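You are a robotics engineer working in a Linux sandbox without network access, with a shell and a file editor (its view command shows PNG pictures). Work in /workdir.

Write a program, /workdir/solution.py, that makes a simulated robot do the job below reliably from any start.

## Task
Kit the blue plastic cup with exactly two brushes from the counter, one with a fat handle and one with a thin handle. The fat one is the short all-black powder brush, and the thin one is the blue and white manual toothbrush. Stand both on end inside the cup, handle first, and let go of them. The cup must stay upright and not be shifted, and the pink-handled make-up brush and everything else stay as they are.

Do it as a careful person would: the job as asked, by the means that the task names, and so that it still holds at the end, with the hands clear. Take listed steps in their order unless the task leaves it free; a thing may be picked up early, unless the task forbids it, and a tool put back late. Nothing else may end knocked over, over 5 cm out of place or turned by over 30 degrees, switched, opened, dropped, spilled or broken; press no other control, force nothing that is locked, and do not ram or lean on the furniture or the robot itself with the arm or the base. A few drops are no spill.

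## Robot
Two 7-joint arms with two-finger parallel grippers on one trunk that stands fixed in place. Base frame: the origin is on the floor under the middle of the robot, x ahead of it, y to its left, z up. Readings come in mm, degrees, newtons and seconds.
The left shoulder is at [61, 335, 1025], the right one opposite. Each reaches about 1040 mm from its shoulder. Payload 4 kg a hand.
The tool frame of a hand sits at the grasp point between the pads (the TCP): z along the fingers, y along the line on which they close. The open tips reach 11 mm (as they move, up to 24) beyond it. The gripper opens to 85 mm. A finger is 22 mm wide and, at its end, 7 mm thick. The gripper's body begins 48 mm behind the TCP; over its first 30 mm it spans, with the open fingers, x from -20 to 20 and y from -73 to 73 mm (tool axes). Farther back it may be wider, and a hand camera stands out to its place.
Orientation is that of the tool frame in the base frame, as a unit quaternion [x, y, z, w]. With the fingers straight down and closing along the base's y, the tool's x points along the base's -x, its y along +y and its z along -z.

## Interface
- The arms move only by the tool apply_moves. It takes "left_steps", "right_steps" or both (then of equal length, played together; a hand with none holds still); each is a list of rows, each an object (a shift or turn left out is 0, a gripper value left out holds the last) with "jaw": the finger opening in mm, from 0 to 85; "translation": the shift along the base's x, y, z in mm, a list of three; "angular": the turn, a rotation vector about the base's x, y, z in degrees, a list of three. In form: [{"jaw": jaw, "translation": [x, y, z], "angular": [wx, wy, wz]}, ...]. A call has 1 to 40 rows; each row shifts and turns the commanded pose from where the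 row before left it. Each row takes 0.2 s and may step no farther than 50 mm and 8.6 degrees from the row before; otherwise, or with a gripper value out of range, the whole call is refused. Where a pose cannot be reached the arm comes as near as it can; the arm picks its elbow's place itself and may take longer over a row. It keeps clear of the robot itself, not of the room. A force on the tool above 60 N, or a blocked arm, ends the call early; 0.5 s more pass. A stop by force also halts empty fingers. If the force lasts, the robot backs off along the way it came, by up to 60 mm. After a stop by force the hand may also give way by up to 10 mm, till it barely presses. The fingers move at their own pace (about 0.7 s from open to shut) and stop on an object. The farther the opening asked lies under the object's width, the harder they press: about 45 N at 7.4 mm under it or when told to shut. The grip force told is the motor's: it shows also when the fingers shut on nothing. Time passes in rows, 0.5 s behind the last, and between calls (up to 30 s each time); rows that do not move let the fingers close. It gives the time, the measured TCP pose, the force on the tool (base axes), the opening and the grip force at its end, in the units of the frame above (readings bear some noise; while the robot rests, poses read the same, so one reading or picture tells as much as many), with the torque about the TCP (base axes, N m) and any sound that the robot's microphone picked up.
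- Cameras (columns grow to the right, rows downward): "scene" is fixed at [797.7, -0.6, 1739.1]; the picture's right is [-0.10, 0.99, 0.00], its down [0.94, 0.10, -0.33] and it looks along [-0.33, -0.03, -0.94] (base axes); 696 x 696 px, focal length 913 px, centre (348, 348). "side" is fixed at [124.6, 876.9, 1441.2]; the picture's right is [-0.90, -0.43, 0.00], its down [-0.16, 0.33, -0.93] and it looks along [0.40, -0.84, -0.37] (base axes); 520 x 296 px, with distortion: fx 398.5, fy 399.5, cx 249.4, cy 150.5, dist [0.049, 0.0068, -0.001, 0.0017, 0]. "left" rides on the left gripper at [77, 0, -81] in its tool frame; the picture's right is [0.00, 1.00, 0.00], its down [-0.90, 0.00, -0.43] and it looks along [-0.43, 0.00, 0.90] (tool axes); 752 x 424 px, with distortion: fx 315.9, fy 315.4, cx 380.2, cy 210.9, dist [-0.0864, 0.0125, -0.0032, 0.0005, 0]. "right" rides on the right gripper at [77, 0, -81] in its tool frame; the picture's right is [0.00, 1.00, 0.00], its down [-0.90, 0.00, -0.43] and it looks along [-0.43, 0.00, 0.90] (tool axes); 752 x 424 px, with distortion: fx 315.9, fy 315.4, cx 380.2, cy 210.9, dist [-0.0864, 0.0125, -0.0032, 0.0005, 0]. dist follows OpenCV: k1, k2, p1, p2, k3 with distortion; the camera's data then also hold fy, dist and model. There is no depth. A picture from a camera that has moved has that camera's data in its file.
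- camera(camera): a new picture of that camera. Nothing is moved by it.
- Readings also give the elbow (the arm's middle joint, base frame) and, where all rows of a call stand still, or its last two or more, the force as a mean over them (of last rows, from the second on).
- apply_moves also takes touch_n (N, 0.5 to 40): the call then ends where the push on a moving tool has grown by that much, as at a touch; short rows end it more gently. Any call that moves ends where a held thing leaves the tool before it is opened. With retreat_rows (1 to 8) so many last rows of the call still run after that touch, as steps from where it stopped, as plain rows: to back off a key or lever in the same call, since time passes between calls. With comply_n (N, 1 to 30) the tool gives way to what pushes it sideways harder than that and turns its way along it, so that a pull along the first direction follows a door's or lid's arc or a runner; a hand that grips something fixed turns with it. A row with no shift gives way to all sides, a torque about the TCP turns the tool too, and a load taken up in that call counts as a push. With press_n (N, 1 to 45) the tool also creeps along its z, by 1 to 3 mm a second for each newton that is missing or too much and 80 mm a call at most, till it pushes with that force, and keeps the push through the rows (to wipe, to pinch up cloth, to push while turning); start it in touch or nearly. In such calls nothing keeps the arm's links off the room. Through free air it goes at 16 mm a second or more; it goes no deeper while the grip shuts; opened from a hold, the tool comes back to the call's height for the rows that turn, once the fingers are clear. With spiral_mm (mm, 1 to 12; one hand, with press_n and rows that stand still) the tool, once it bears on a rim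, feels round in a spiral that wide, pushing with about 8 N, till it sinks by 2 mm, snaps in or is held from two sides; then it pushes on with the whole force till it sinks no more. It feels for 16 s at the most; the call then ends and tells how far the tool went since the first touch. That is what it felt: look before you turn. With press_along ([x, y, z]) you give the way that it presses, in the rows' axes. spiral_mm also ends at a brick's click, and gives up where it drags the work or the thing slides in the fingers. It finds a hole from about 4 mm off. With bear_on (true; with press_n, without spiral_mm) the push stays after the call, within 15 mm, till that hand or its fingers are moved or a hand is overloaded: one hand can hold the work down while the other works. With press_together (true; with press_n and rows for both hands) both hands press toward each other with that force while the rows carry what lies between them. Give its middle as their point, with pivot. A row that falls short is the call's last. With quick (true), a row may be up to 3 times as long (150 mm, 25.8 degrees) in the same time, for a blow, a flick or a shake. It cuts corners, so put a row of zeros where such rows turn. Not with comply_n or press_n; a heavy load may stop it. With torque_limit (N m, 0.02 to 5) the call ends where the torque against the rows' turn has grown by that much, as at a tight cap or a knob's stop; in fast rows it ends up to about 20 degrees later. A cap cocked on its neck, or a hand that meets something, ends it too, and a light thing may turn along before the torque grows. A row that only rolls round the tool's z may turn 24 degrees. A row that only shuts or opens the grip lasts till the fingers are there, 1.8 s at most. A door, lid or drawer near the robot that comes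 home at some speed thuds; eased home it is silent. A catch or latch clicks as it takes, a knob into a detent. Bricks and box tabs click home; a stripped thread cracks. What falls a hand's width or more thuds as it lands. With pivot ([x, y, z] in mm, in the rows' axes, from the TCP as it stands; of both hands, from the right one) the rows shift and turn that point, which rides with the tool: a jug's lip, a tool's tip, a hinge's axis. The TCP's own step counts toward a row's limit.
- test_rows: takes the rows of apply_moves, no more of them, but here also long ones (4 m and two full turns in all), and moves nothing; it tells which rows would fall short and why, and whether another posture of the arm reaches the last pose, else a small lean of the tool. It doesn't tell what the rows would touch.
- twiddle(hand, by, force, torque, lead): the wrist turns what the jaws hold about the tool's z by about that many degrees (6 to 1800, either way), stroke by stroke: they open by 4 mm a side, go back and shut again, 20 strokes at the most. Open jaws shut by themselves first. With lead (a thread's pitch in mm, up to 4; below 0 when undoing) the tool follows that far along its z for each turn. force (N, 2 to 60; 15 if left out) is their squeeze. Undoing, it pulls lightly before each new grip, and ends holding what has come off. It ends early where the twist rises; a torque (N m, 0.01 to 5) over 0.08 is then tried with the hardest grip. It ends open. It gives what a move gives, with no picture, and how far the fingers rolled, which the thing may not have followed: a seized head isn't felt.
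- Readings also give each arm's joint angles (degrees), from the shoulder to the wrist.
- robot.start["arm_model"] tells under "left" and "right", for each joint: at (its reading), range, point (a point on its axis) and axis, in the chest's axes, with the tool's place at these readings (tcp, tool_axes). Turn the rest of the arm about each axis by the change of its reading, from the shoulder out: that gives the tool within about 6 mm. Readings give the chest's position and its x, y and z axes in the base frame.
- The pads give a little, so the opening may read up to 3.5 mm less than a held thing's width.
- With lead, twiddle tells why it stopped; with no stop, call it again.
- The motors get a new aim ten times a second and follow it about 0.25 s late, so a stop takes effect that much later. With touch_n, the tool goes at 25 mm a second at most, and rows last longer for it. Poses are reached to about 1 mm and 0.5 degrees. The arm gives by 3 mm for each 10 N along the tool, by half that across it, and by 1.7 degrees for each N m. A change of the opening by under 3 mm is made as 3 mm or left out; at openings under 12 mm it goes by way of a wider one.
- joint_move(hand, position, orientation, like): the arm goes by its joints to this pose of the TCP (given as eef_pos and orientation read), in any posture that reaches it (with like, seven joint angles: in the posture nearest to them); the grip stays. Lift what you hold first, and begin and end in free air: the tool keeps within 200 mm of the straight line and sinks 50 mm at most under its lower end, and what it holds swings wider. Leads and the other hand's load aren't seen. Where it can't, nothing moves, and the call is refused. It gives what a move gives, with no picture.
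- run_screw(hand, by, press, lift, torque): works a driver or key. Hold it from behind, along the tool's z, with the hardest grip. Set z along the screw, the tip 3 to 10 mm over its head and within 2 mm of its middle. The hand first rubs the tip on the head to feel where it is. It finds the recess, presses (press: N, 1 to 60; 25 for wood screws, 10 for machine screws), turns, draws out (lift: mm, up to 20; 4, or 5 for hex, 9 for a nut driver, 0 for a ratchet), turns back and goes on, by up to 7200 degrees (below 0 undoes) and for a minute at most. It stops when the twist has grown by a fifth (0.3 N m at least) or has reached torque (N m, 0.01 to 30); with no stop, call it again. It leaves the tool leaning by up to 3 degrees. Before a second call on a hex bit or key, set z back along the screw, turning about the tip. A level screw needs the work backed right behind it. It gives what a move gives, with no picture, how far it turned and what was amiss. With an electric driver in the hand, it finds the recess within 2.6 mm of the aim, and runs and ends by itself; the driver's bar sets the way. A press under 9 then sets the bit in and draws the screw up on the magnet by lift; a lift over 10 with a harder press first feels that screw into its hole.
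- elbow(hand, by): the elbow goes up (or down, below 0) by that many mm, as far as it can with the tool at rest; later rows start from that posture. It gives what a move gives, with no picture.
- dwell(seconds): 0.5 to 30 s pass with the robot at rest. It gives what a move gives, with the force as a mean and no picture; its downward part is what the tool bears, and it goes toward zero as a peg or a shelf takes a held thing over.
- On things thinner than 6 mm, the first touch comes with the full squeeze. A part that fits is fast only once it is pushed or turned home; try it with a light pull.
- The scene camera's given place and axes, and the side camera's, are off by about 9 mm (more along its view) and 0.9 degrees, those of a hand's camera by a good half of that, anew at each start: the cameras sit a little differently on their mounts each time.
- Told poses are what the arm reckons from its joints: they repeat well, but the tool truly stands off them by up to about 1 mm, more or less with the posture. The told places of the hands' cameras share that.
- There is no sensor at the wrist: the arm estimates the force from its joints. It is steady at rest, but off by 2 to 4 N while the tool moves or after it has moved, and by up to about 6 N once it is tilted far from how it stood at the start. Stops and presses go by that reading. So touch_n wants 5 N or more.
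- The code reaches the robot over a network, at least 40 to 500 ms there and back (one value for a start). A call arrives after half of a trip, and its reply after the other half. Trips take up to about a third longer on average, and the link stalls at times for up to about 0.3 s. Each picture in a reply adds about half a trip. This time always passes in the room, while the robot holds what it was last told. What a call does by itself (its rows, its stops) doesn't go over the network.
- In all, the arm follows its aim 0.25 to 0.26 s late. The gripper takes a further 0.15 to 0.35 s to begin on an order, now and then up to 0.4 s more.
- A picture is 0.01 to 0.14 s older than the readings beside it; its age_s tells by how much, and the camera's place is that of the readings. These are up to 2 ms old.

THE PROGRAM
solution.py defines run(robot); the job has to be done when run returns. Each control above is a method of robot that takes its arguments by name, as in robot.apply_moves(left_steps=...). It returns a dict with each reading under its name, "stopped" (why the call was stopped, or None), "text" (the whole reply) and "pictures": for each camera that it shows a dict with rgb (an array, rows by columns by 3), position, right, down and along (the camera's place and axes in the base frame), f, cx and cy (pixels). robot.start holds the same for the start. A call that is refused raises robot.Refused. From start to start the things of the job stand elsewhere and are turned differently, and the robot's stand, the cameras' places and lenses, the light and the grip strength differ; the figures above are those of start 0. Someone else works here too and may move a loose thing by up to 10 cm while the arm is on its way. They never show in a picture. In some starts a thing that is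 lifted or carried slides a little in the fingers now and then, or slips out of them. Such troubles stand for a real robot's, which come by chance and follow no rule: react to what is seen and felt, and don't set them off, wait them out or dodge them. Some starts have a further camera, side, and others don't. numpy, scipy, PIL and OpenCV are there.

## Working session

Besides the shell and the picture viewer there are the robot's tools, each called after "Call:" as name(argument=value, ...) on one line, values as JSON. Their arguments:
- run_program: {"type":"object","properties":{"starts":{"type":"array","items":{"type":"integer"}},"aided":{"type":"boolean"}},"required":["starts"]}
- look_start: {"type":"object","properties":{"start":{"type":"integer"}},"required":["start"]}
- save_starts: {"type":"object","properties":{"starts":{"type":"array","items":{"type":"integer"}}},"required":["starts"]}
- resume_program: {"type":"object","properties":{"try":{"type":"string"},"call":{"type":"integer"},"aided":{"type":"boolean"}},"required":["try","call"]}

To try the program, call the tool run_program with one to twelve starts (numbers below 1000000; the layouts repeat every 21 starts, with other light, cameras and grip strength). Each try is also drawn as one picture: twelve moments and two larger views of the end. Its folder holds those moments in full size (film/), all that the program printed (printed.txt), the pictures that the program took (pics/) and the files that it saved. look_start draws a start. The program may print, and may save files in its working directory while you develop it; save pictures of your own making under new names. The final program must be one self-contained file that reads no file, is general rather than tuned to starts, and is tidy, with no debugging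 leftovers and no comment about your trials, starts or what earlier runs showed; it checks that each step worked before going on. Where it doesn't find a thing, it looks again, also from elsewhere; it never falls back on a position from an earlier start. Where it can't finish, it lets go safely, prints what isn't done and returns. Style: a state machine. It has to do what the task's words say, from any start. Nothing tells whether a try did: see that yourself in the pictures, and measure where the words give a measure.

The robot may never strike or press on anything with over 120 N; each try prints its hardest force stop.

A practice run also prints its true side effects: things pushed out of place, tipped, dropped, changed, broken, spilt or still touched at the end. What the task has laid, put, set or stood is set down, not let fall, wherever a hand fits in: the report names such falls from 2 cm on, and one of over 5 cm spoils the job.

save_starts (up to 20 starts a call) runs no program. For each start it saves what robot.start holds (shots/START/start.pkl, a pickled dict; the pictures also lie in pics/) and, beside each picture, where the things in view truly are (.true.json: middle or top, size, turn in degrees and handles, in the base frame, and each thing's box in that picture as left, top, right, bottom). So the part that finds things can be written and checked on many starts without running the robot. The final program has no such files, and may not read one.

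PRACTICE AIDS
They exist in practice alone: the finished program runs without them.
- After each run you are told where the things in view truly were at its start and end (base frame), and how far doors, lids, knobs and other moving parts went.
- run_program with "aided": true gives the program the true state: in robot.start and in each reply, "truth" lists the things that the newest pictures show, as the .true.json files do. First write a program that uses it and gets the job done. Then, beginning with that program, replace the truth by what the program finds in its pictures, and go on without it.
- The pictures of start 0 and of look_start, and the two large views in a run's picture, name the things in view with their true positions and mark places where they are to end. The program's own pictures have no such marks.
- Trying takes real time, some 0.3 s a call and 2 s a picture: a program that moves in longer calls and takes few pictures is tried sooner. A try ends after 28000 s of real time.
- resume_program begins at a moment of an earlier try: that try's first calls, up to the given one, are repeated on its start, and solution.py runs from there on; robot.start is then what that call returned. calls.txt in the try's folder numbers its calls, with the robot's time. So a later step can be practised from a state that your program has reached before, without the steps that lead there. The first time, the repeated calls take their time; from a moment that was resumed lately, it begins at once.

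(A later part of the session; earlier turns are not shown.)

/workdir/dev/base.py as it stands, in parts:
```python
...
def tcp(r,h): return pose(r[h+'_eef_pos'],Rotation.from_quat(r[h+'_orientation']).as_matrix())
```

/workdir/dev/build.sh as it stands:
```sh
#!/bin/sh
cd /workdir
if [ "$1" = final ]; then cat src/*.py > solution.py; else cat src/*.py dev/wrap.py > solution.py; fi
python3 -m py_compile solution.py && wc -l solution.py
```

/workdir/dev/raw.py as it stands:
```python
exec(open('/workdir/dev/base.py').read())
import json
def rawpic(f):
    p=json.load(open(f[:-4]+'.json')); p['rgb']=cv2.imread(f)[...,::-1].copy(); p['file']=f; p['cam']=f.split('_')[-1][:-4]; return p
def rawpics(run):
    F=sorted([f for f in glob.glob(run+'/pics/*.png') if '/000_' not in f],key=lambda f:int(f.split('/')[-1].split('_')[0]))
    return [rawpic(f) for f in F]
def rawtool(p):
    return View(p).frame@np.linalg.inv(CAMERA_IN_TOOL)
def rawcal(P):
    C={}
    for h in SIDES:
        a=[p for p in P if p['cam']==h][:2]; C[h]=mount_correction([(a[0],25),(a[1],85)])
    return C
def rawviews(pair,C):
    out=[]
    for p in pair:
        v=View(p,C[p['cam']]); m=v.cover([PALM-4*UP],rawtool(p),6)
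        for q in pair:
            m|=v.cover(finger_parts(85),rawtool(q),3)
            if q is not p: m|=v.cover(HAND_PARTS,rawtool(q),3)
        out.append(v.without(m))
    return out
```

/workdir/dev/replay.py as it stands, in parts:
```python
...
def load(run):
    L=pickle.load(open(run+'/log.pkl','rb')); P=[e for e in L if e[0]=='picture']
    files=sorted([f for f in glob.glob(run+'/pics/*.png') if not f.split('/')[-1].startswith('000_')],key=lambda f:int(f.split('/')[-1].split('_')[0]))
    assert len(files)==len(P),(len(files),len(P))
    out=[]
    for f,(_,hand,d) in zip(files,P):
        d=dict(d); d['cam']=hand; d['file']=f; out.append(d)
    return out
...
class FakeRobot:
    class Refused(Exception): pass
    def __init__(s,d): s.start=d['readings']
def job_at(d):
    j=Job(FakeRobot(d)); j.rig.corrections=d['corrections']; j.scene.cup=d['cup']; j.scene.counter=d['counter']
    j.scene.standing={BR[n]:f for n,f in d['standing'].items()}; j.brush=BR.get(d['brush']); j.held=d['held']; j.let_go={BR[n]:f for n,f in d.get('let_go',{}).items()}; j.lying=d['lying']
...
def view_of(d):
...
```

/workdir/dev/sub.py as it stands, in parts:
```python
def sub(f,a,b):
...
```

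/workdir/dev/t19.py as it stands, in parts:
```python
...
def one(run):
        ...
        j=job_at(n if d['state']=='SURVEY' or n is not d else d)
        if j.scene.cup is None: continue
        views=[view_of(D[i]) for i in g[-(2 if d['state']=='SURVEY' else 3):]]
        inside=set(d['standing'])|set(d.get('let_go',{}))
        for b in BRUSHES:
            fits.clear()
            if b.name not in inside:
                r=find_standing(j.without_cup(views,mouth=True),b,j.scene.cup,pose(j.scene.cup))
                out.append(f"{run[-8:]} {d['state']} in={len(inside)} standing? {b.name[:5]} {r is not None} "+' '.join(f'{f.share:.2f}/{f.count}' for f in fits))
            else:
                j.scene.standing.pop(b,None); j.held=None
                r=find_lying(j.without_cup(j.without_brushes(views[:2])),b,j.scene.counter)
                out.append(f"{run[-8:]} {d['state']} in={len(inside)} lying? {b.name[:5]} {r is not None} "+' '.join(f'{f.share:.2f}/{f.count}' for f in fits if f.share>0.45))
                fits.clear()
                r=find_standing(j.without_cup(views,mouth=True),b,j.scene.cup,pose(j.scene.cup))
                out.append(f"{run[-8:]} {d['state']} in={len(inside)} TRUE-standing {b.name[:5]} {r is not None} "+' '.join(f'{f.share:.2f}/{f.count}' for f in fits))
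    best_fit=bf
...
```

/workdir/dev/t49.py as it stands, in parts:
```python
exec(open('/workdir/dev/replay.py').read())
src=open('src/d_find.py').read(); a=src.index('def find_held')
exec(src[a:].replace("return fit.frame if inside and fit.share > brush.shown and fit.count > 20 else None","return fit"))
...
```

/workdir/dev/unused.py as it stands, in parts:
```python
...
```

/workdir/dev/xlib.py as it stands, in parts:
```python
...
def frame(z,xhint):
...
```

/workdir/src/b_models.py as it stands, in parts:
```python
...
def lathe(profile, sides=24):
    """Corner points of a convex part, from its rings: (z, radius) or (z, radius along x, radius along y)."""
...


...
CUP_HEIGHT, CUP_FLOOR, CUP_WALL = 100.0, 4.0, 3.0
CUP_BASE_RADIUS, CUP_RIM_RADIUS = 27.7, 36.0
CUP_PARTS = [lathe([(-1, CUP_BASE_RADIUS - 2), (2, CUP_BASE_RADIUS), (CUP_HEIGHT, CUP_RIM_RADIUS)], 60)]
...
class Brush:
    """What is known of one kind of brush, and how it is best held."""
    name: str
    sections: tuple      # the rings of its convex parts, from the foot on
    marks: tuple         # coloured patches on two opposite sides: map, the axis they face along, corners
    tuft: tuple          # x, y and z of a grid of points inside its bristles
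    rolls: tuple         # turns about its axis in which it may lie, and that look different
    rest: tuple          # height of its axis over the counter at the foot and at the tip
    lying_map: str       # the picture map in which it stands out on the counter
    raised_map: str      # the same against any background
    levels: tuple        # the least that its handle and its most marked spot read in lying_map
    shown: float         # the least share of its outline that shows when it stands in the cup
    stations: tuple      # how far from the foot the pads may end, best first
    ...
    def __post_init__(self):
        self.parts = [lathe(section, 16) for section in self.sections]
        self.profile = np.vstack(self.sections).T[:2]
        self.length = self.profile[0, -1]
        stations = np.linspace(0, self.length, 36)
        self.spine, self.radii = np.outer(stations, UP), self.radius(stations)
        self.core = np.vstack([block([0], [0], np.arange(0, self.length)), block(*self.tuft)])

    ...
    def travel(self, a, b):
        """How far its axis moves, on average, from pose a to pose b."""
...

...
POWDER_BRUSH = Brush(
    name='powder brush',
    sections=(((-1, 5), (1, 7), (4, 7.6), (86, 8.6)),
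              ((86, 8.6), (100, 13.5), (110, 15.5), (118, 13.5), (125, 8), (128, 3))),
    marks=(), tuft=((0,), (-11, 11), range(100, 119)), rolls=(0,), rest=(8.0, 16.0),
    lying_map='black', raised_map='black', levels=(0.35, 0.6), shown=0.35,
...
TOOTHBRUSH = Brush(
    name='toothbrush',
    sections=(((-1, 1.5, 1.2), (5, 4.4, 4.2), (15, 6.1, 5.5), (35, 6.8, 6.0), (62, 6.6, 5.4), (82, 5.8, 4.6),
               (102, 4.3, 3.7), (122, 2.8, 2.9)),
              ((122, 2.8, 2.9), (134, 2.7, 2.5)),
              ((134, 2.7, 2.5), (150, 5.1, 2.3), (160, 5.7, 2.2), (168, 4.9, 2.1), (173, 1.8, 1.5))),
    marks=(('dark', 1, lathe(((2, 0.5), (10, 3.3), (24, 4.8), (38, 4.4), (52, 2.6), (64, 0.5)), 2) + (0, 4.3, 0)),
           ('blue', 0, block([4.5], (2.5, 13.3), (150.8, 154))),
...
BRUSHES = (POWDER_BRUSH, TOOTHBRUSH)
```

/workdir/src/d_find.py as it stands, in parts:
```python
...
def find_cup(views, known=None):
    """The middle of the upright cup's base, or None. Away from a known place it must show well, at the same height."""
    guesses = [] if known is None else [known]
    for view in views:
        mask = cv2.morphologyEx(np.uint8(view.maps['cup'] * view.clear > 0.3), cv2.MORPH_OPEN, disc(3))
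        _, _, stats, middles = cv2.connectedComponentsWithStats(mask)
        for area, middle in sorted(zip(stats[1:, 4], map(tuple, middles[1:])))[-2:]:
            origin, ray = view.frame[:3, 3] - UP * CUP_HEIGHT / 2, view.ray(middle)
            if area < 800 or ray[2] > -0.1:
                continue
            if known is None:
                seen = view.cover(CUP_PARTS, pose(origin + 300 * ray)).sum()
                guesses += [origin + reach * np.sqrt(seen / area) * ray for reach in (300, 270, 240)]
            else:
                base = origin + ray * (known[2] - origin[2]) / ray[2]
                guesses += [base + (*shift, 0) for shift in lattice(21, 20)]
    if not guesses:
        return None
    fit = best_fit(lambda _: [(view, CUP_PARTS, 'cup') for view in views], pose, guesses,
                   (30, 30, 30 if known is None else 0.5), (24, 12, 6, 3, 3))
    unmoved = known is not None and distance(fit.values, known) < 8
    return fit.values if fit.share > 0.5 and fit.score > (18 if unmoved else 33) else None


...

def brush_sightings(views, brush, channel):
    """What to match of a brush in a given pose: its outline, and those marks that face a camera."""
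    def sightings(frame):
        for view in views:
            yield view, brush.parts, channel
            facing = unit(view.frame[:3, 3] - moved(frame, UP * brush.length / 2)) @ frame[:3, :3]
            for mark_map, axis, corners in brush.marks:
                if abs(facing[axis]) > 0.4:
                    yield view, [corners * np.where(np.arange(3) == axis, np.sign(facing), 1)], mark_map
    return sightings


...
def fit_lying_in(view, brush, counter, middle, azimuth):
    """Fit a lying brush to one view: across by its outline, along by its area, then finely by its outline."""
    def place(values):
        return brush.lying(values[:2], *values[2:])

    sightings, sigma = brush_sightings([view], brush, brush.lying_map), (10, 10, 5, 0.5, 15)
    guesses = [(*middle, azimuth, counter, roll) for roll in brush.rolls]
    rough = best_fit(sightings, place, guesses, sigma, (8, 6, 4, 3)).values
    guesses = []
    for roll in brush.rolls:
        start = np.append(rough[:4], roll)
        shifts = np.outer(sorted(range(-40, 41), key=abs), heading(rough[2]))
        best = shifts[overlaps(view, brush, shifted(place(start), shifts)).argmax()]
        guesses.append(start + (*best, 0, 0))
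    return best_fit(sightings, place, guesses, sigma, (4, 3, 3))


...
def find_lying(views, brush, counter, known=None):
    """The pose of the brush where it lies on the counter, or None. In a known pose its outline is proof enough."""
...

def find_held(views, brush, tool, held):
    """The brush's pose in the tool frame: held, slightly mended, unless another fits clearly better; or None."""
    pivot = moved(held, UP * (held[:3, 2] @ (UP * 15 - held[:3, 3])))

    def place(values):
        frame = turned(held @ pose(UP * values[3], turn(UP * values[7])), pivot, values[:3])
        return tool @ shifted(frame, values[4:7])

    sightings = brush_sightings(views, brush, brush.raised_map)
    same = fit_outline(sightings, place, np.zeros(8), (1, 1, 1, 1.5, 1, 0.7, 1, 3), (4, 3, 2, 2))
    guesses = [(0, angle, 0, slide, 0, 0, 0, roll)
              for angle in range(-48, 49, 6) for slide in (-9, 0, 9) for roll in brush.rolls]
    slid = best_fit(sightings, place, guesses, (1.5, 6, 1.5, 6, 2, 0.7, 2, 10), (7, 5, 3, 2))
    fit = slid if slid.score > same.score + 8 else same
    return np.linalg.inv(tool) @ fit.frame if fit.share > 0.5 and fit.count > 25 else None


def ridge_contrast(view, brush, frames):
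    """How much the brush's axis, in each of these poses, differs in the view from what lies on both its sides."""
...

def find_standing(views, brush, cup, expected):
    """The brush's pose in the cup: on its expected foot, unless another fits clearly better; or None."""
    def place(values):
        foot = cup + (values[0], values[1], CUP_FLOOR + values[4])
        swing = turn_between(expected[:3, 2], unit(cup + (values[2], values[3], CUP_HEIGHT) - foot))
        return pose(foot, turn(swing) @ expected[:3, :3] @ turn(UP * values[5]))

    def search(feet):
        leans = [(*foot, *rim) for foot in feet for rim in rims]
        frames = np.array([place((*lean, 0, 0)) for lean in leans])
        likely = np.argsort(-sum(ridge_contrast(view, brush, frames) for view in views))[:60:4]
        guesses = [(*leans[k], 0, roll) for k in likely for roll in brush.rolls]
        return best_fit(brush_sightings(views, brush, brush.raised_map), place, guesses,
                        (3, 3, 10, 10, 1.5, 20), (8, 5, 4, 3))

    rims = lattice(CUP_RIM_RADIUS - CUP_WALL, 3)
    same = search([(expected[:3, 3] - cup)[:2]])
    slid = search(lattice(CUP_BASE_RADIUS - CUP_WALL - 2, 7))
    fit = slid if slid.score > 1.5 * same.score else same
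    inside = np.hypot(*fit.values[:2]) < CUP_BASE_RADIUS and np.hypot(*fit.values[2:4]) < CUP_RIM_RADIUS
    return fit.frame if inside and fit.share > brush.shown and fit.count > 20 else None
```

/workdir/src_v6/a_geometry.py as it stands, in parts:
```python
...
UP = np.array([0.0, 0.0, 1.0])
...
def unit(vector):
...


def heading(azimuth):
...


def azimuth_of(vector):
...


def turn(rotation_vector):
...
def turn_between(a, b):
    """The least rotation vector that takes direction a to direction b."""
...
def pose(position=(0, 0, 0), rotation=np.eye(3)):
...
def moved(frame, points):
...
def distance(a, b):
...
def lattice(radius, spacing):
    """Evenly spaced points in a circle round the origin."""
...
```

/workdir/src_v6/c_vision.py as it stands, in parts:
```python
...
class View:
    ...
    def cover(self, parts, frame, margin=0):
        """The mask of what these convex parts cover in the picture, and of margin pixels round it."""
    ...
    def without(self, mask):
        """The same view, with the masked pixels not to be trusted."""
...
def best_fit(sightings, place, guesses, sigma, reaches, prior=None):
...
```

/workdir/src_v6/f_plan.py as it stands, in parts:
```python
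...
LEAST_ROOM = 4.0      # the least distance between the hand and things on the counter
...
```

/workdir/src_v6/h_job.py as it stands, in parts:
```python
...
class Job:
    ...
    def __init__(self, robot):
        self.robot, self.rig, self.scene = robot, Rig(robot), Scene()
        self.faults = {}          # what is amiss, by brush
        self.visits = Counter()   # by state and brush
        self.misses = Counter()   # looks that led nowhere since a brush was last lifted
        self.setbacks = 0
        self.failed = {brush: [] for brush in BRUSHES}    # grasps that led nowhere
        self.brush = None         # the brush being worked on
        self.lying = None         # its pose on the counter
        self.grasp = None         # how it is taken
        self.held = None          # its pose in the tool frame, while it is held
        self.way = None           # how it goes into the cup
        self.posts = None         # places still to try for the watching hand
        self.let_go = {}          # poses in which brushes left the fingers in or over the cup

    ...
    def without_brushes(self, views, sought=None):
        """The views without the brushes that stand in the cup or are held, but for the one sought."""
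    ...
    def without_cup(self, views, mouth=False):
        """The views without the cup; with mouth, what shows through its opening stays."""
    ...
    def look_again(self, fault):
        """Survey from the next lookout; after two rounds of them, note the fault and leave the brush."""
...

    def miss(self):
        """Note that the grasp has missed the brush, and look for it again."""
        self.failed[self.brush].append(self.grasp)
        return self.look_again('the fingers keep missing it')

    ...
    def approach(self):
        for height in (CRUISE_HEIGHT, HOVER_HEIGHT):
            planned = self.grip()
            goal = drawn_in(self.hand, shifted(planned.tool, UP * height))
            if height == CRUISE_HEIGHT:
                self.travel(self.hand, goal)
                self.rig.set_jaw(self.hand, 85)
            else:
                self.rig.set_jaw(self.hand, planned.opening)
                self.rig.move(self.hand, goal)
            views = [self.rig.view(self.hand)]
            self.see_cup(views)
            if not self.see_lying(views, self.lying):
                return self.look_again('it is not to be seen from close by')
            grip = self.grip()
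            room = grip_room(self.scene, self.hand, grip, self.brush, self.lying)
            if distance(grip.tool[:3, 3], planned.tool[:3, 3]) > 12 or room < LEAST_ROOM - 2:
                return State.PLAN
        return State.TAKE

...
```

View /workdir/dev/o_t41.png

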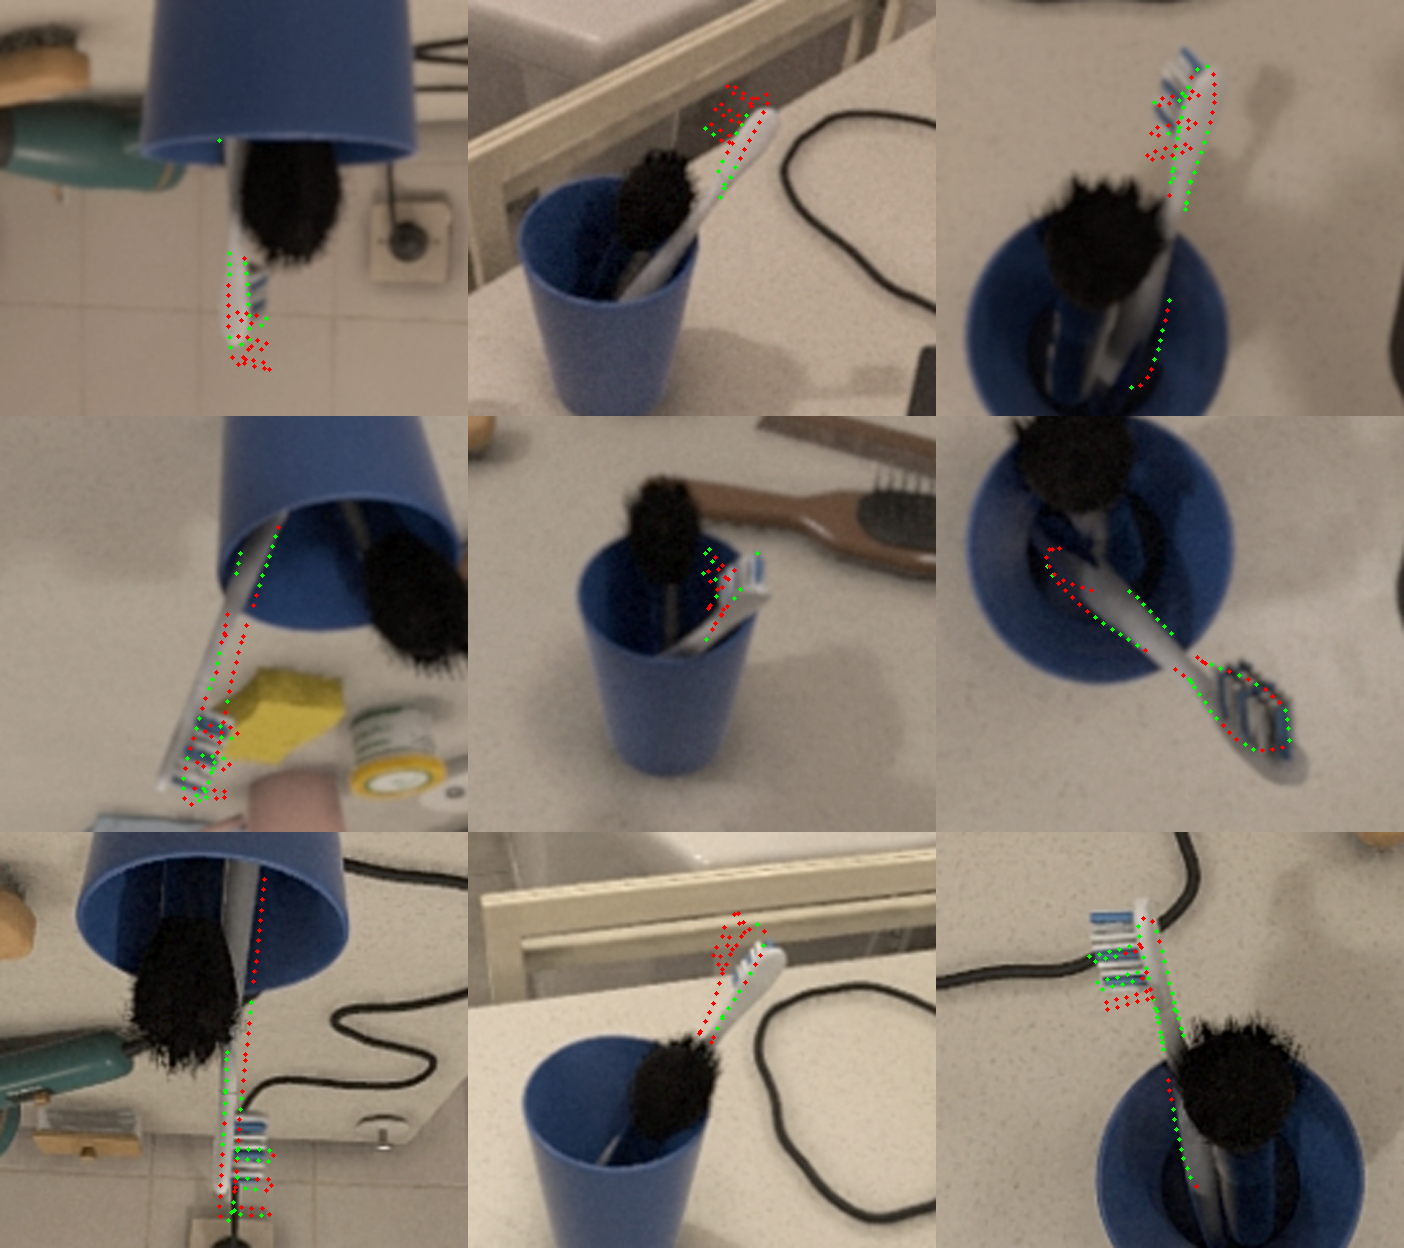

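```bash
cd /workdir; cat > dev/t50.py <<'E'
exec(open('/workdir/dev/replay.py').read())
B=TOOTHBRUSH
for run in sys.argv[1:]:
    D=load(run); I=[i for i,d in enumerate(D) if d['state']=='VERIFY' and d['brush']=='toothbrush'][:3]
    d=D[I[-1]]; j=job_at(d); V=j.without_cup(j.without_brushes([view_of(D[i]) for i in I],B),mouth=True); cup=d['cup']; expected=j.let_go[B]
    def place(values):
        foot = cup + (values[0], values[1], CUP_FLOOR + values[4])
        swing = turn_between(expected[:3, 2], unit(cup + (values[2], values[3], CUP_HEIGHT) - foot))
        return pose(foot, turn(swing) @ expected[:3, :3] @ turn(UP * values[5]))
    c=np.array(d['truth']['toothbrush']['centre'])-cup; a0=azimuth_of(c); S=brush_sightings(V,B,'colour'); sg=(3,3,10,10,1.5,20)
    g=best_fit(S,place,[(*(-22*heading(a+b)[:2]),*(30*heading(a)[:2]),0,r) for a in a0+np.arange(-12,13,4) for b in(-20,0,20) for r in B.rolls],sg,(8,5,4,3))
    print(run,'expected foot',(expected[:3,3]-cup),'from truth',g.values,round(g.share,2),g.count,round(g.score))
    rims=lattice(33,3); leans=[(*f,*r) for f in lattice(22.7,7) for r in rims]; frames=np.array([place((*l,0,0)) for l in leans])
    rc=sum(ridge_contrast(v,B,frames) for v in V); o=np.argsort(-rc); t=B.travel(g.frame,frames)
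    print('   rc true',sum(ridge_contrast(v,B,g.frame[None]) for v in V),'top',rc[o[:3]],'travel of top 60',t[o[:60]].round().astype(int))
    F=[best_fit(S,place,[(*leans[k],0,r) for r in B.rolls],sg,(8,5,4,3)) for k in o[:60:4]]
    print('   ',[(round(f.score),round(f.share,2),int(B.travel(g.frame,f.frame))) for f in F])
E
python3 dev/t50.py runs/022_start233 runs/023_start236 runs/023_start228 runs/022_start254 runs/021_start210 | sed 's/np.float64//g'
```

```text
runs/022_start233 expected foot [-11.83 -15.48  11.65] from truth [-22.24   1.28  23.75 -20.27   1.08 119.26] 0.72 79 57
   rc true [6.46] top [15.03 14.76 14.58] travel of top 60 [41 41 41 41 43 43 46 39 35 42 32 40 40 39 44 47 42 44 44 38 44 48 37 37 43 38 37 48 40 29 45 37 34 45 45 38 47 47 36 32 49 28 40 49 39 38 36 36 34 31 34 42 37 42 36 44
 49 46 37 36]
    [(5, 0.19, 40), (6, 0.22, 39), (11, 0.31, 35), (9, 0.27, 37), (11, 0.3, 37), (5, 0.19, 41), (8, 0.25, 39), (9, 0.27, 39), (10, 0.33, 31), (4, 0.19, 45), (5, 0.2, 49), (13, 0.33, 39), (6, 0.24, 33), (10, 0.3, 37), (3, 0.15, 47)]
runs/023_start236 expected foot [-6.86 13.74  9.26] from truth [  5.62  22.17 -21.85 -19.85   0.67  -2.68] 0.8 128 102
   rc true [14.35] top [17.23 16.63 16.55] travel of top 60 [33 19 35 32 31 34 22 32 37 19 23 35 30 29 20 19 34 35 36 22  9 20 38 31 29 32 21 31 11 23 28 12 36 11 16 12 28 23 34 33 21 29 16 30 42 40 18 39 13 18 33 16 38 12 37 20
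 18  9 12 18]
    [(11, 0.3, 32), (9, 0.3, 30), (12, 0.31, 36), (6, 0.23, 31), (10, 0.28, 34), (30, 0.42, 6), (7, 0.27, 29), (38, 0.48, 11), (9, 0.27, 35), (7, 0.27, 29), (20, 0.4, 20), (10, 0.31, 42), (20, 0.4, 14), (9, 0.27, 35), (23, 0.38, 17)]
runs/023_start228 expected foot [ 1.84 14.43  7.89] from truth [-21.45  -0.74  32.9    9.11   0.92 143.79] 0.46 83 38
   rc true [9.05] top [14.66 14.54 14.5 ] travel of top 60 [34 32 33 11 15 16 32 32 21 13 28  9 10 19 35 18 35 23 30 20 35 16 12 31 24 22 14 32 21 26 29 26 20 29 28 30 14 18 11 27 27 32 37 17 30 36 36 31 33 38 31 38 21 32 27 15
 15 34 29 37]
    [(13, 0.29, 31), (41, 0.45, 14), (26, 0.4, 19), (56, 0.54, 7), (11, 0.26, 35), (10, 0.29, 34), (25, 0.44, 22), (29, 0.47, 19), (31, 0.45, 17), (35, 0.43, 13), (19, 0.35, 28), (17, 0.32, 30), (11, 0.3, 30), (22, 0.38, 17), (36, 0.43, 13)]
runs/022_start254 expected foot [ 5.03 16.57  6.53] from truth [-22.62  10.38  29.42  -3.15  -0.77 172.47] 0.45 63 29
   rc true [6.31] top [13.91 13.79 13.67] travel of top 60 [28 33 28 26 31 32 30 29 38 39 33 37 31 34 38 40 34 39 33 30 38 40 41 37 41 33 35 28 36 26 40 37 30 41 35 37 33 38 35 37 31 29 36 29 33 31 39 34 30 24 34 36 38 41 40 35
 43 43 37 38]
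    [(9, 0.27, 29), (12, 0.3, 31), (10, 0.28, 37), (10, 0.28, 31), (6, 0.2, 33), (5, 0.2, 37), (6, 0.22, 40), (10, 0.27, 37), (7, 0.24, 30), (10, 0.26, 34), (8, 0.23, 33), (11, 0.29, 33), (14, 0.32, 28), (6, 0.23, 37), (5, 0.21, 41)]
runs/021_start210 expected foot [-12.58   7.35   6.24] from truth [-16.54 -14.41   7.83  29.91   0.83  -3.24] 0.78 102 79
   rc true [6.1] top [14.2  13.14 13.08] travel of top 60 [31 29 33 32 31 30 36 37 34 34 36 36 31 41 33 29 38 29 37 38 32 39 46 43 36 38 31 31 39 38 34 32 29 38 39 34 34 35 36 33 48 38 34 26 28 36 40 33 41 52 28 33 32 37 36 36
 43 38 36 34]
    [(5, 0.26, 27), (3, 0.19, 28), (4, 0.2, 33), (6, 0.25, 31), (6, 0.21, 35), (4, 0.19, 30), (11, 0.32, 34), (5, 0.19, 39), (9, 0.33, 25), (6, 0.24, 31), (9, 0.26, 46), (7, 0.28, 25), (5, 0.22, 37), (4, 0.21, 30), (3, 0.16, 41)]
```

```bash
cd /workdir; cat > dev/t51.py <<'E'
# held toothbrush fits against the truth, by profile
exec(open('/workdir/dev/replay.py').read())
cv2.setNumThreads(1)
import dataclasses
NEW=TOOTHBRUSH; OLD=dataclasses.replace(NEW,sections=(((-1, 1.5, 1.2), (5, 4.4, 3.8), (15, 6.1, 4.9), (35, 6.8, 5.4), (62, 6.6, 5.5), (82, 5.8, 5.0),(102, 4.3, 4.0), (122, 2.8, 2.9)),*NEW.sections[1:]))
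src=open('src/d_find.py').read(); a=src.index('def find_held')
exec(src[a:].replace("return np.linalg.inv(tool) @ fit.frame if fit.share > 0.5 and fit.count > 25 else None","return fit"))
out=[]
for run in sys.argv[2:]:
    D=load(run); I=[i for i,d in enumerate(D) if d['state']=='AIM' and d['brush']=='toothbrush'][:2]
    if not I or 'toothbrush' not in D[I[1]]['truth']: continue
    d=D[I[0]]; j=job_at(d); V=j.without_cup([view_of(D[i]) for i in I],mouth=True); T=tcp(d['readings'],d['hand']); t=D[I[1]]['truth']['toothbrush']
    if t['centre'][2]<950: continue
    row=[]
    for b in (OLD,NEW):
        f=find_held(V,b,T,d['held']); row.append([f.share,*(moved(f.frame,(0,4,86))-t['centre']),np.degrees(np.arccos(f.frame[2,2]))-(180-t['tilt'])])
    out.append(row)
pickle.dump(np.array(out),open(sys.argv[1],'wb'))
E
python3 dev/t51.py /tmp/h0.pkl runs/023_* runs/021_*[4-9] & python3 dev/t51.py /tmp/h1.pkl runs/022_* runs/021_*[0-3] runs/020_*; wait; python3 - <<'E'
import pickle,numpy as np
np.set_printoptions(precision=2,suppress=True)
A=np.vstack([pickle.load(open(f'/tmp/h{k}.pkl','rb')) for k in(0,1)]); print(len(A))
for k,n in enumerate(('old','new')):
    a=A[:,k]; h=np.hypot(a[:,1],a[:,2]); print(n,'share mean/min',a[:,0].mean().round(2),a[:,0].min().round(2),'level err mean/max',h.mean().round(2),h.max().round(2),'z rms',np.sqrt((a[:,3]**2).mean()).round(2),'tilt rms/max',np.sqrt((a[:,4]**2).mean()).round(2),np.abs(a[:,4]).max().round(2))
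E
```

```text
Traceback (most recent call last):
  File "/workdir/dev/t51.py", line 10, in <module>
    D=load(run); I=[i for i,d in enumerate(D) if d['state']=='AIM' and d['brush']=='toothbrush'][:2]
  File "<string>", line 6, in load
AssertionError: (0, 45)
Traceback (most recent call last):
  File "<stdin>", line 3, in <module>
FileNotFoundError: [Errno 2] No such file or directory: '/tmp/h1.pkl'
```

```bash
cd /workdir; python3 dev/t51.py /tmp/h1.pkl runs/022_* & python3 dev/t51.py /tmp/h2.pkl runs/021_*[0-3]; wait; python3 - <<'E'
import pickle,numpy as np
np.set_printoptions(precision=2,suppress=True)
A=np.vstack([pickle.load(open(f'/tmp/h{k}.pkl','rb')) for k in(0,1,2)]); print(len(A))
for k,n in enumerate(('old','new')):
    a=A[:,k]; h=np.hypot(a[:,1],a[:,2]); print(n,'share mean/min',a[:,0].mean().round(2),a[:,0].min().round(2),'level err mean/max',h.mean().round(2),h.max().round(2),'z rms',np.sqrt((a[:,3]**2).mean()).round(2),'tilt rms/max',np.sqrt((a[:,4]**2).mean()).round(2),np.abs(a[:,4]).max().round(2))
E
df -h /workdir | tail -1
```

```text
31
old share mean/min 0.77 0.69 level err mean/max 1.89 8.15 z rms 1.16 tilt rms/max 0.36 0.67
new share mean/min 0.74 0.68 level err mean/max 2.11 8.17 z rms 1.66 tilt rms/max 0.48 1.59
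/dev/vda        252G  3.6G   78G   5% /
```

```bash
cd /workdir; python3 - <<'E'
exec(open('dev/sub.py').read())
sub('b_models.py',"""(5, 4.4, 4.2), (15, 6.1, 5.5), (35, 6.8, 6.0), (62, 6.6, 5.4), (82, 5.8, 4.6),
               (102, 4.3, 3.7), (122, 2.8, 2.9)),""","""(5, 4.4, 3.8), (15, 6.1, 4.9), (35, 6.8, 5.4), (62, 6.6, 5.5), (82, 5.8, 5.0),
               (102, 4.3, 4.0), (122, 2.8, 2.9)),""")
sub('b_models.py',"""    marks: tuple         # coloured""","""    inlaid: tuple        # those of the handle with its inlay, if it has one: so it shows on the counter
    marks: tuple         # coloured""")
sub('b_models.py',"""        self.profile = np""","""        self.lying_parts = [lathe(self.inlaid or self.sections[0], 16), *self.parts[1:]]
        self.profile = np""")
sub('b_models.py',"    marks=(), tuft","    inlaid=(), marks=(), tuft")
sub('b_models.py',"    marks=(('dark'","""    inlaid=((-1, 1.5, 1.2), (5, 4.4, 4.2), (15, 6.1, 5.5), (35, 6.8, 6.0), (62, 6.6, 5.4), (82, 5.8, 4.6),
            (102, 4.3, 3.7), (122, 2.8, 2.9)),
    marks=(('dark'""")
sub('d_find.py','''def brush_sightings(views, brush, channel):
    """What to match of a brush in a given pose: its outline, and those marks that face a camera."""
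    def sightings(frame):
        for view in views:
            yield view, brush.parts, channel
''','''def brush_sightings(views, brush, lying=False):
    """What to match of a brush in a given pose: its outline, and those marks that face a camera."""
    def sightings(frame):
        for view in views:
            yield (view, brush.lying_parts, brush.lying_map) if lying else (view, brush.parts, brush.raised_map)
''')
sub('d_find.py',"sightings, sigma = brush_sightings([view], brush, brush.lying_map)","sightings, sigma = brush_sightings([view], brush, lying=True)")
sub('d_find.py',"brush_sightings([view], brush, brush.lying_map)","brush_sightings([view], brush, lying=True)")
sub('d_find.py',"    sightings = brush_sightings(views, brush, brush.raised_map)","    sightings = brush_sightings(views, brush)")
s=open('src/d_find.py').read(); a=s.index('    def search(feet):')
sub('d_find.py',s[a:].rstrip('\n'),'''    def likely(feet):
        leans = [(*foot, *rim) for foot in feet for rim in lattice(CUP_RIM_RADIUS - CUP_WALL, 3)]
        frames = np.array([place((*lean, 0, 0)) for lean in leans])
        return [leans[k] for k in np.argsort(-sum(ridge_contrast(view, brush, frames) for view in views))[:60:4]]

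    def fit_from(leans):
        guesses = [(*lean, 0, roll) for lean in leans for roll in brush.rolls]
        return best_fit(brush_sightings(views, brush), place, guesses, (3, 3, 10, 10, 1.5, 20), (8, 5, 4, 3))

    def credible(fit):
        inside = np.hypot(*fit.values[:2]) < CUP_BASE_RADIUS and np.hypot(*fit.values[2:4]) < CUP_RIM_RADIUS
        return inside and fit.share > brush.shown and fit.count > 20

    floor = lattice(CUP_BASE_RADIUS - CUP_WALL - 2, 7)
    same = fit_from(likely([(expected[:3, 3] - cup)[:2]]))
    slid = fit_from(likely(floor) + [(*foot, *same.values[2:4]) for foot in floor])
    fits = (slid, same) if slid.score > 1.5 * same.score else (same, slid)
    return next((fit.frame for fit in fits if credible(fit)), None)''')
E
cat > dev/t52.py <<'E'
# standing fits: positives for both brushes, negatives for the toothbrush
exec(open('/workdir/dev/replay.py').read())
cv2.setNumThreads(1)
src=open('src/d_find.py').read(); a=src.index('def find_standing')
exec(src[a:].replace("return next((fit.frame for fit in fits if credible(fit)), None)","return same, slid, next((fit for fit in fits if credible(fit)), None)"))
def txt(F,t,b):
    s=' '.join(f'{f.share:.2f}/{f.count}' for f in F[:2])+(' none' if F[2] is None else ' same' if F[2] is F[0] else ' slid')
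    if t: s+=' err '+' '.join(f"{distance(moved(f.frame,(0,4*(b is TOOTHBRUSH),b.length/2)),np.array(t['centre'])):.0f}" for f in F[:2])
    return s.ljust(31)
for run in sys.argv[1:]:
    D=load(run); s=run[5:]; LG={}
    for d in D: LG.update(d['let_go'])
    for b in BRUSHES:
        I=[i for i,d in enumerate(D) if d['state']=='VERIFY' and d['brush']==b.name][:3]
        if not I: continue
        d=D[I[-1]]; j=job_at(d); W=[view_of(D[i]) for i in I]
        F=find_standing(j.without_cup(j.without_brushes(W,b),mouth=True),b,d['cup'],j.let_go[b]); s+=f' | {b.name[0]} '+txt(F,d['truth'].get(b.name),b)
        if b is POWDER_BRUSH and F[2] is not None and 'toothbrush' in LG:
            j.scene.standing[b]=F[2].frame
            s+=' | neg '+txt(find_standing(j.without_cup(j.without_brushes(W,TOOTHBRUSH),mouth=True),TOOTHBRUSH,d['cup'],LG['toothbrush']),None,b)[:21]
    print(s,flush=True)
E
timeout 570 python3 dev/t52.py runs/023_* > /tmp/a.txt & timeout 570 python3 dev/t52.py runs/022_* runs/021_*[0-3] > /tmp/b.txt; wait; cat /tmp/a.txt /tmp/b.txt
```

```text
023_start225 | p 0.57/64 0.56/62 same err 3 5    | neg 0.25/32 0.30/39 none  | t 0.80/114 0.79/114 same err 2 2 
023_start226 | p 0.53/64 0.61/68 same err 3 9    | neg 0.25/35 0.40/55 none  | t 0.42/64 0.77/141 slid err 13 1 
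023_start227 | p 0.55/67 0.62/78 same err 2 5    | neg 0.30/41 0.38/44 none  | t 0.71/140 0.78/153 same err 2 1 
023_start228 | p 0.63/82 0.66/84 same err 4 5    | neg 0.25/55 0.33/51 none  | t 0.46/90 0.72/128 slid err 10 3 
023_start229 | p 0.69/84 0.68/82 same err 3 3    | neg 0.24/35 0.25/36 none  | t 0.82/147 0.85/153 same err 2 1 
023_start230 | p 0.62/77 0.58/71 same err 3 3    | neg 0.21/31 0.30/39 none  | t 0.69/117 0.78/124 same err 2 2 
023_start231 | p 0.58/76 0.61/75 same err 2 5    | neg 0.29/45 0.38/43 none  | t 0.70/133 0.72/136 same err 2 2 
023_start232 | p 0.60/75 0.65/83 same err 2 6    | neg 0.29/37 0.36/41 none  | t 0.49/86 0.74/135 slid err 16 1 
023_start234 | p 0.64/82 0.66/84 same err 2 4    | neg 0.31/32 0.33/33 none  | t 0.53/83 0.83/120 slid err 9 1  
023_start235 | p 0.66/69 0.67/70 same err 3 4    | neg 0.25/31 0.28/33 none  | t 0.76/135 0.85/155 same err 3 2 
023_start236 | p 0.66/82 0.68/82 same err 2 5    | neg 0.29/29 0.36/37 none  | t 0.41/71 0.79/126 slid err 4 2  
023_start237 | p 0.61/70 0.59/67 same err 3 3    | neg 0.23/34 0.26/46 none  | t 0.75/126 0.82/146 same err 3 1 
022_start212 | p 0.65/80 0.74/87 same err 1 5    | neg 0.27/19 0.27/40 none  | t 0.50/66 0.72/91 slid err 9 1   
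022_start220 | p 0.60/75 0.67/81 same err 2 5    | neg 0.36/42 0.36/49 none  | t 0.74/110 0.77/114 same err 2 2 
022_start221 | p 0.56/70 0.60/73 same err 3 7    | neg 0.25/29 0.28/32 none  | t 0.57/69 0.79/127 slid err 8 3  
022_start222 | p 0.68/76 0.67/77 same err 3 2    | neg 0.24/37 0.26/32 none  | t 0.79/112 0.81/113 same err 0 1 
022_start223 | p 0.63/88 0.61/86 same err 4 3    | neg 0.32/38 0.36/35 none  | t 0.58/66 0.77/118 slid err 6 2  
022_start224 | p 0.60/76 0.62/72 same err 3 8    | neg 0.31/34 0.28/41 none  | t 0.55/69 0.83/103 slid err 8 4  
022_start233 | p 0.58/74 0.63/79 same err 2 5    | neg 0.36/34 0.32/40 none  | t 0.39/63 0.73/86 slid err 6 4   
022_start254 | p 0.70/90 0.69/86 same err 1 2    | neg 0.25/34 0.28/42 none  | t 0.50/73 0.48/79 same err 6 3   
021_start210 | p 0.69/82 0.72/82 same err 1 6    | neg 0.28/42 0.34/48 none  | t 0.52/72 0.82/113 slid err 9 2  
021_start211 | p 0.56/71 0.61/73 same err 3 7    | neg 0.30/45 0.34/42 none  | t 0.51/114 0.82/165 slid err 9 2 
021_start212 | p 0.71/87 0.79/92 same err 2 5   
021_start213 | p 0.70/86 0.74/87 same err 4 8    | neg 0.23/40 0.27/53 none  | t 0.68/123 0.74/139 same err 4 2 
```

```bash
cd /workdir; python3 - <<'E'
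exec(open('dev/sub.py').read())
sub('h_job.py',"""        self.brush = None         # the brush being""","""        self.broken_off = set()   # grasps whose approach was broken off
        self.brush = None         # the brush being""")
sub('h_job.py','''    def miss(self):
''','''    def break_off(self):
        """Note that the approach is broken off; from the second time on, that counts against the grasp."""
        if self.grasp in self.broken_off:
            self.failed[self.brush].append(self.grasp)
        self.broken_off.add(self.grasp)

    def miss(self):
''')
sub('h_job.py',"""                return self.look_again('it is not to be seen from close by')""","""                self.break_off()
                return self.look_again('it is not to be seen from close by')""")
sub('h_job.py',"""room < LEAST_ROOM - 2:
""","""room < LEAST_ROOM - 2:
                self.break_off()
""")
E
cat > dev/t53.py <<'E'
# whole find_lying on survey pairs: the sought brush, and the powder brush once it is in the cup; the toothbrush once it is in the cup
exec(open('/workdir/dev/replay.py').read())
cv2.setNumThreads(1)
K=Counter()
for run in sys.argv[1:]:
    D=load(run)
    S=[i for i,d in enumerate(D[:-1]) if d['state']=='SURVEY' and D[i+1]['state']=='SURVEY' and d['cam']=='left' and D[i+1]['cam']=='right' and d['standing']][:1]
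    T=[i for i,d in enumerate(D) if d['state']=='VERIFY' and d['brush']=='toothbrush'][:3]
    for I,b in [([i,i+1],POWDER_BRUSH) for i in S]+([(T[:2],TOOTHBRUSH),(T[2:],TOOTHBRUSH),(T[2:],POWDER_BRUSH)] if len(T)==3 else []):
        d=D[I[-1]]; j=job_at(d); V=j.without_cup(j.without_brushes([view_of(D[i]) for i in I])); L=find_lying(V,b,d['counter'])
        K[b.name,L is None]+=1
        if L is not None: print('FALSE',run,b.name,I,moved(L,UP*b.length/2),flush=True)
print(K)
E
(python3 dev/t45.py new 0 2; python3 dev/t53.py runs/023_* > /tmp/a.txt) & (python3 dev/t45.py new 1 2; python3 dev/t53.py runs/022_* runs/021_*[0-3] > /tmp/b.txt); wait; python3 dev/t46.py | grep -v SURVEY | grep new | cut -c1-200; cat /tmp/a.txt /tmp/b.txt
```

```text
toothbrush survey new 90 accepted 90 along pct 0,2,50,98,100 [-7.5 -5.4 -0.9  1.7  2.4] >5: 1 share min/med 0.72 0.87 ratio max 0.64 t 0.17
toothbrush cruise new 72 accepted 72 along pct 0,2,50,98,100 [-2.6 -2.4 -0.6  1.1  2.7] >5: 0 share min/med 0.75 0.90 ratio max 0.56 t 0.16
toothbrush hover new 71 accepted 71 along pct 0,2,50,98,100 [-3.  -2.7 -1.1  1.1  3.8] >5: 0 share min/med 0.71 0.82 ratio max 0.39 t 0.19
powder brush cruise new 10 accepted 10 along pct 0,2,50,98,100 [2.4 2.5 3.4 4.5 4.6] >5: 0 share min/med 0.97 0.99 ratio max 0.35 t 0.02
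powder brush hover new 9 accepted 9 along pct 0,2,50,98,100 [2.  2.1 2.8 3.7 3.7] >5: 0 share min/med 0.88 0.93 ratio max 0.24 t 0.03
Counter({('powder brush', True): 24, ('toothbrush', True): 24})
Counter({('powder brush', True): 23, ('toothbrush', True): 22})
```

```bash
cd /workdir; cat > dev/t54.py <<'E'
# toothbrush estimates through a final-build run, with the cup masked
exec(open('/workdir/dev/raw.py').read())
cv2.setNumThreads(1)
run=sys.argv[1]; lo,hi,cx,cy=map(int,sys.argv[2:6]); P=rawpics(run); C=rawcal(P); out=[]; known=None
for p in P:
    n=int(p['file'].split('/')[-1].split('_')[0])
    if not lo<=n<=hi or rawtool(p)[2,3]<900: continue
    v=rawviews([p],C)[0]; v=v.without(v.cover(CUP_PARTS,pose((cx,cy,860)),4)); L=find_lying([v],TOOTHBRUSH,860.,known)
    if L is not None: known=L
    out.append(f"{n}{p['cam'][0]}{'*' if rawtool(p)[2,3]<1000 else ''}:"+('None' if L is None else '%.0f,%.0f,%.0f'%(*moved(L,UP*86)[:2],azimuth_of(L[:3,2]))))
print(run,'  '.join(out))
E
python3 dev/t54.py runs/028_start436 70 270 861 -135 & python3 dev/t54.py runs/028_start443 76 235 758 250; wait; ls -d runs/025_start313 runs/024_start304
```

```text
runs/028_start443 76l:750,92,90  77r:750,90,90  85l:751,91,90  89l*:810,107,94  95l:810,106,94  99l*:810,106,94  106l:809,107,94  107r:809,104,94  114l:809,106,94  118l*:810,106,94  125l:809,106,94  126r:809,106,94  133l:810,107,94  137l*:810,106,94  144l:809,107,94  145r:810,106,94  152l:809,106,94  155l*:810,107,94  162l:809,107,94  163r:810,106,94  170l:809,106,94  173l*:810,106,94  196l:792,86,151  197r:793,85,151  204l:792,86,151  207l*:793,86,151  222l:793,95,152  223r:794,94,152  230l:793,95,152  233l*:793,96,152
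runs/028_start436 73l:751,92,90  74r:750,88,90  82l:751,91,90  86l*:751,91,90  98l:806,130,91  99r:805,125,91  106l:807,130,91  110l*:806,130,91  128l:793,135,75  129r:791,131,75  136r:793,134,74  141r:792,134,74  144r*:792,135,73  151l:793,136,75  152r:791,132,74  159r:793,133,74  163r:793,134,74  167r*:792,134,73  173l:792,136,75  174r:791,133,74  182r:793,133,75  185r*:793,134,74  200l:774,148,64  201r:773,145,64  208l:774,146,64  211l*:774,146,64  228l:775,151,69  230r:773,147,68  236r:775,148,69  241r:775,149,69  244r*:775,150,68  251l:774,150,69  258r:775,148,69  262r*:775,150,68  268l:774,150,69
runs/024_start304
runs/025_start313
```

```bash
cd /workdir; python3 dev/t54.py runs/025_start313 65 200 852 -211 & python3 dev/t54.py runs/024_start304 65 270 812 -114; wait; python3 dev/t54.py runs/028_start435 65 215 610 45 & python3 dev/t54.py runs/028_start433 65 190 774 -205; wait; python3 dev/unused.py | tr '\n' ' '; awk 'length>120{print FILENAME": "FNR}' src/*.py; sh dev/build.sh
```

```text
runs/025_start313 67r:748,85,90  81l:749,93,90  82r:746,87,90  88l:750,94,90  89r:746,88,90  95l:749,93,90  96r:747,88,92  103l:751,93,90  107l*:750,92,90  125l:772,110,85  126r:768,107,85  132l:772,109,85  133r:768,112,85  138l:772,110,85  139r:768,111,86  145l:772,110,84  146r:767,107,85  152l:772,110,85  153r:768,109,85  158l:772,109,84  159r:767,109,85  165l:771,110,85  166r:768,111,86  171l:772,109,84  172r:768,107,85
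runs/024_start304 70l:None  71r:None  77r:None  83l:700,93,90  84r:700,89,90  92l:701,93,90  96l*:701,92,90  114l:714,107,88  116r:715,106,88  123l:716,108,88  127l*:715,107,88  145l:676,112,83  146r:676,107,83  153l:678,112,83  157l*:677,111,83  174l:668,216,86  175r:668,217,85  182l:670,219,85  185l*:670,218,85  203l:679,231,84  204r:679,227,83  211l:681,231,83  214l*:681,231,83  232l:None  233r:664,13,-170  238l:663,17,-173  239r:663,14,-171  246r:662,14,-172  249r*:662,14,-172  262l:None  263r:1050,-155,-6  267l:None  268r:None
runs/028_start433 69r:699,84,90  75l:699,91,90  76r:699,86,90  84l:700,91,90  88l*:700,91,90  104l:704,107,90  105r:704,104,90  112l:705,106,90  116l*:705,106,90  132l:703,111,89  133r:703,109,89  140l:704,111,89  144l*:704,110,89  162l:703,140,83  163r:702,135,83  170l:704,140,83  173l*:704,140,83  187l:None  188r:None
runs/028_start435 65r*:None  68l:702,93,90  69r:698,93,90  74l:702,93,90  75r*:None  77l:702,93,90  78r:None  83l:701,93,90  84r*:696,93,92  87l:702,93,90  88r:None  93l:701,93,90  94r*:699,93,90  101l:702,93,90  102r:698,92,90  108l:701,92,90  114l:701,92,90  115r:699,90,90  122l:701,91,90  126l*:701,91,90  142l:714,107,88  143r:713,106,88  150l:715,107,88  154l*:715,107,88  172l:708,187,85  173r:706,186,85  180l:709,188,86  184l*:709,186,85  199l:707,190,85  200r:705,190,85  207l:708,190,85  210l*:708,189,85
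once: __post_init__ once: aim once: carry once: finish once: give_up once: lay_down once: numpy once: recover once: survey once: verify 1606 solution.py
```

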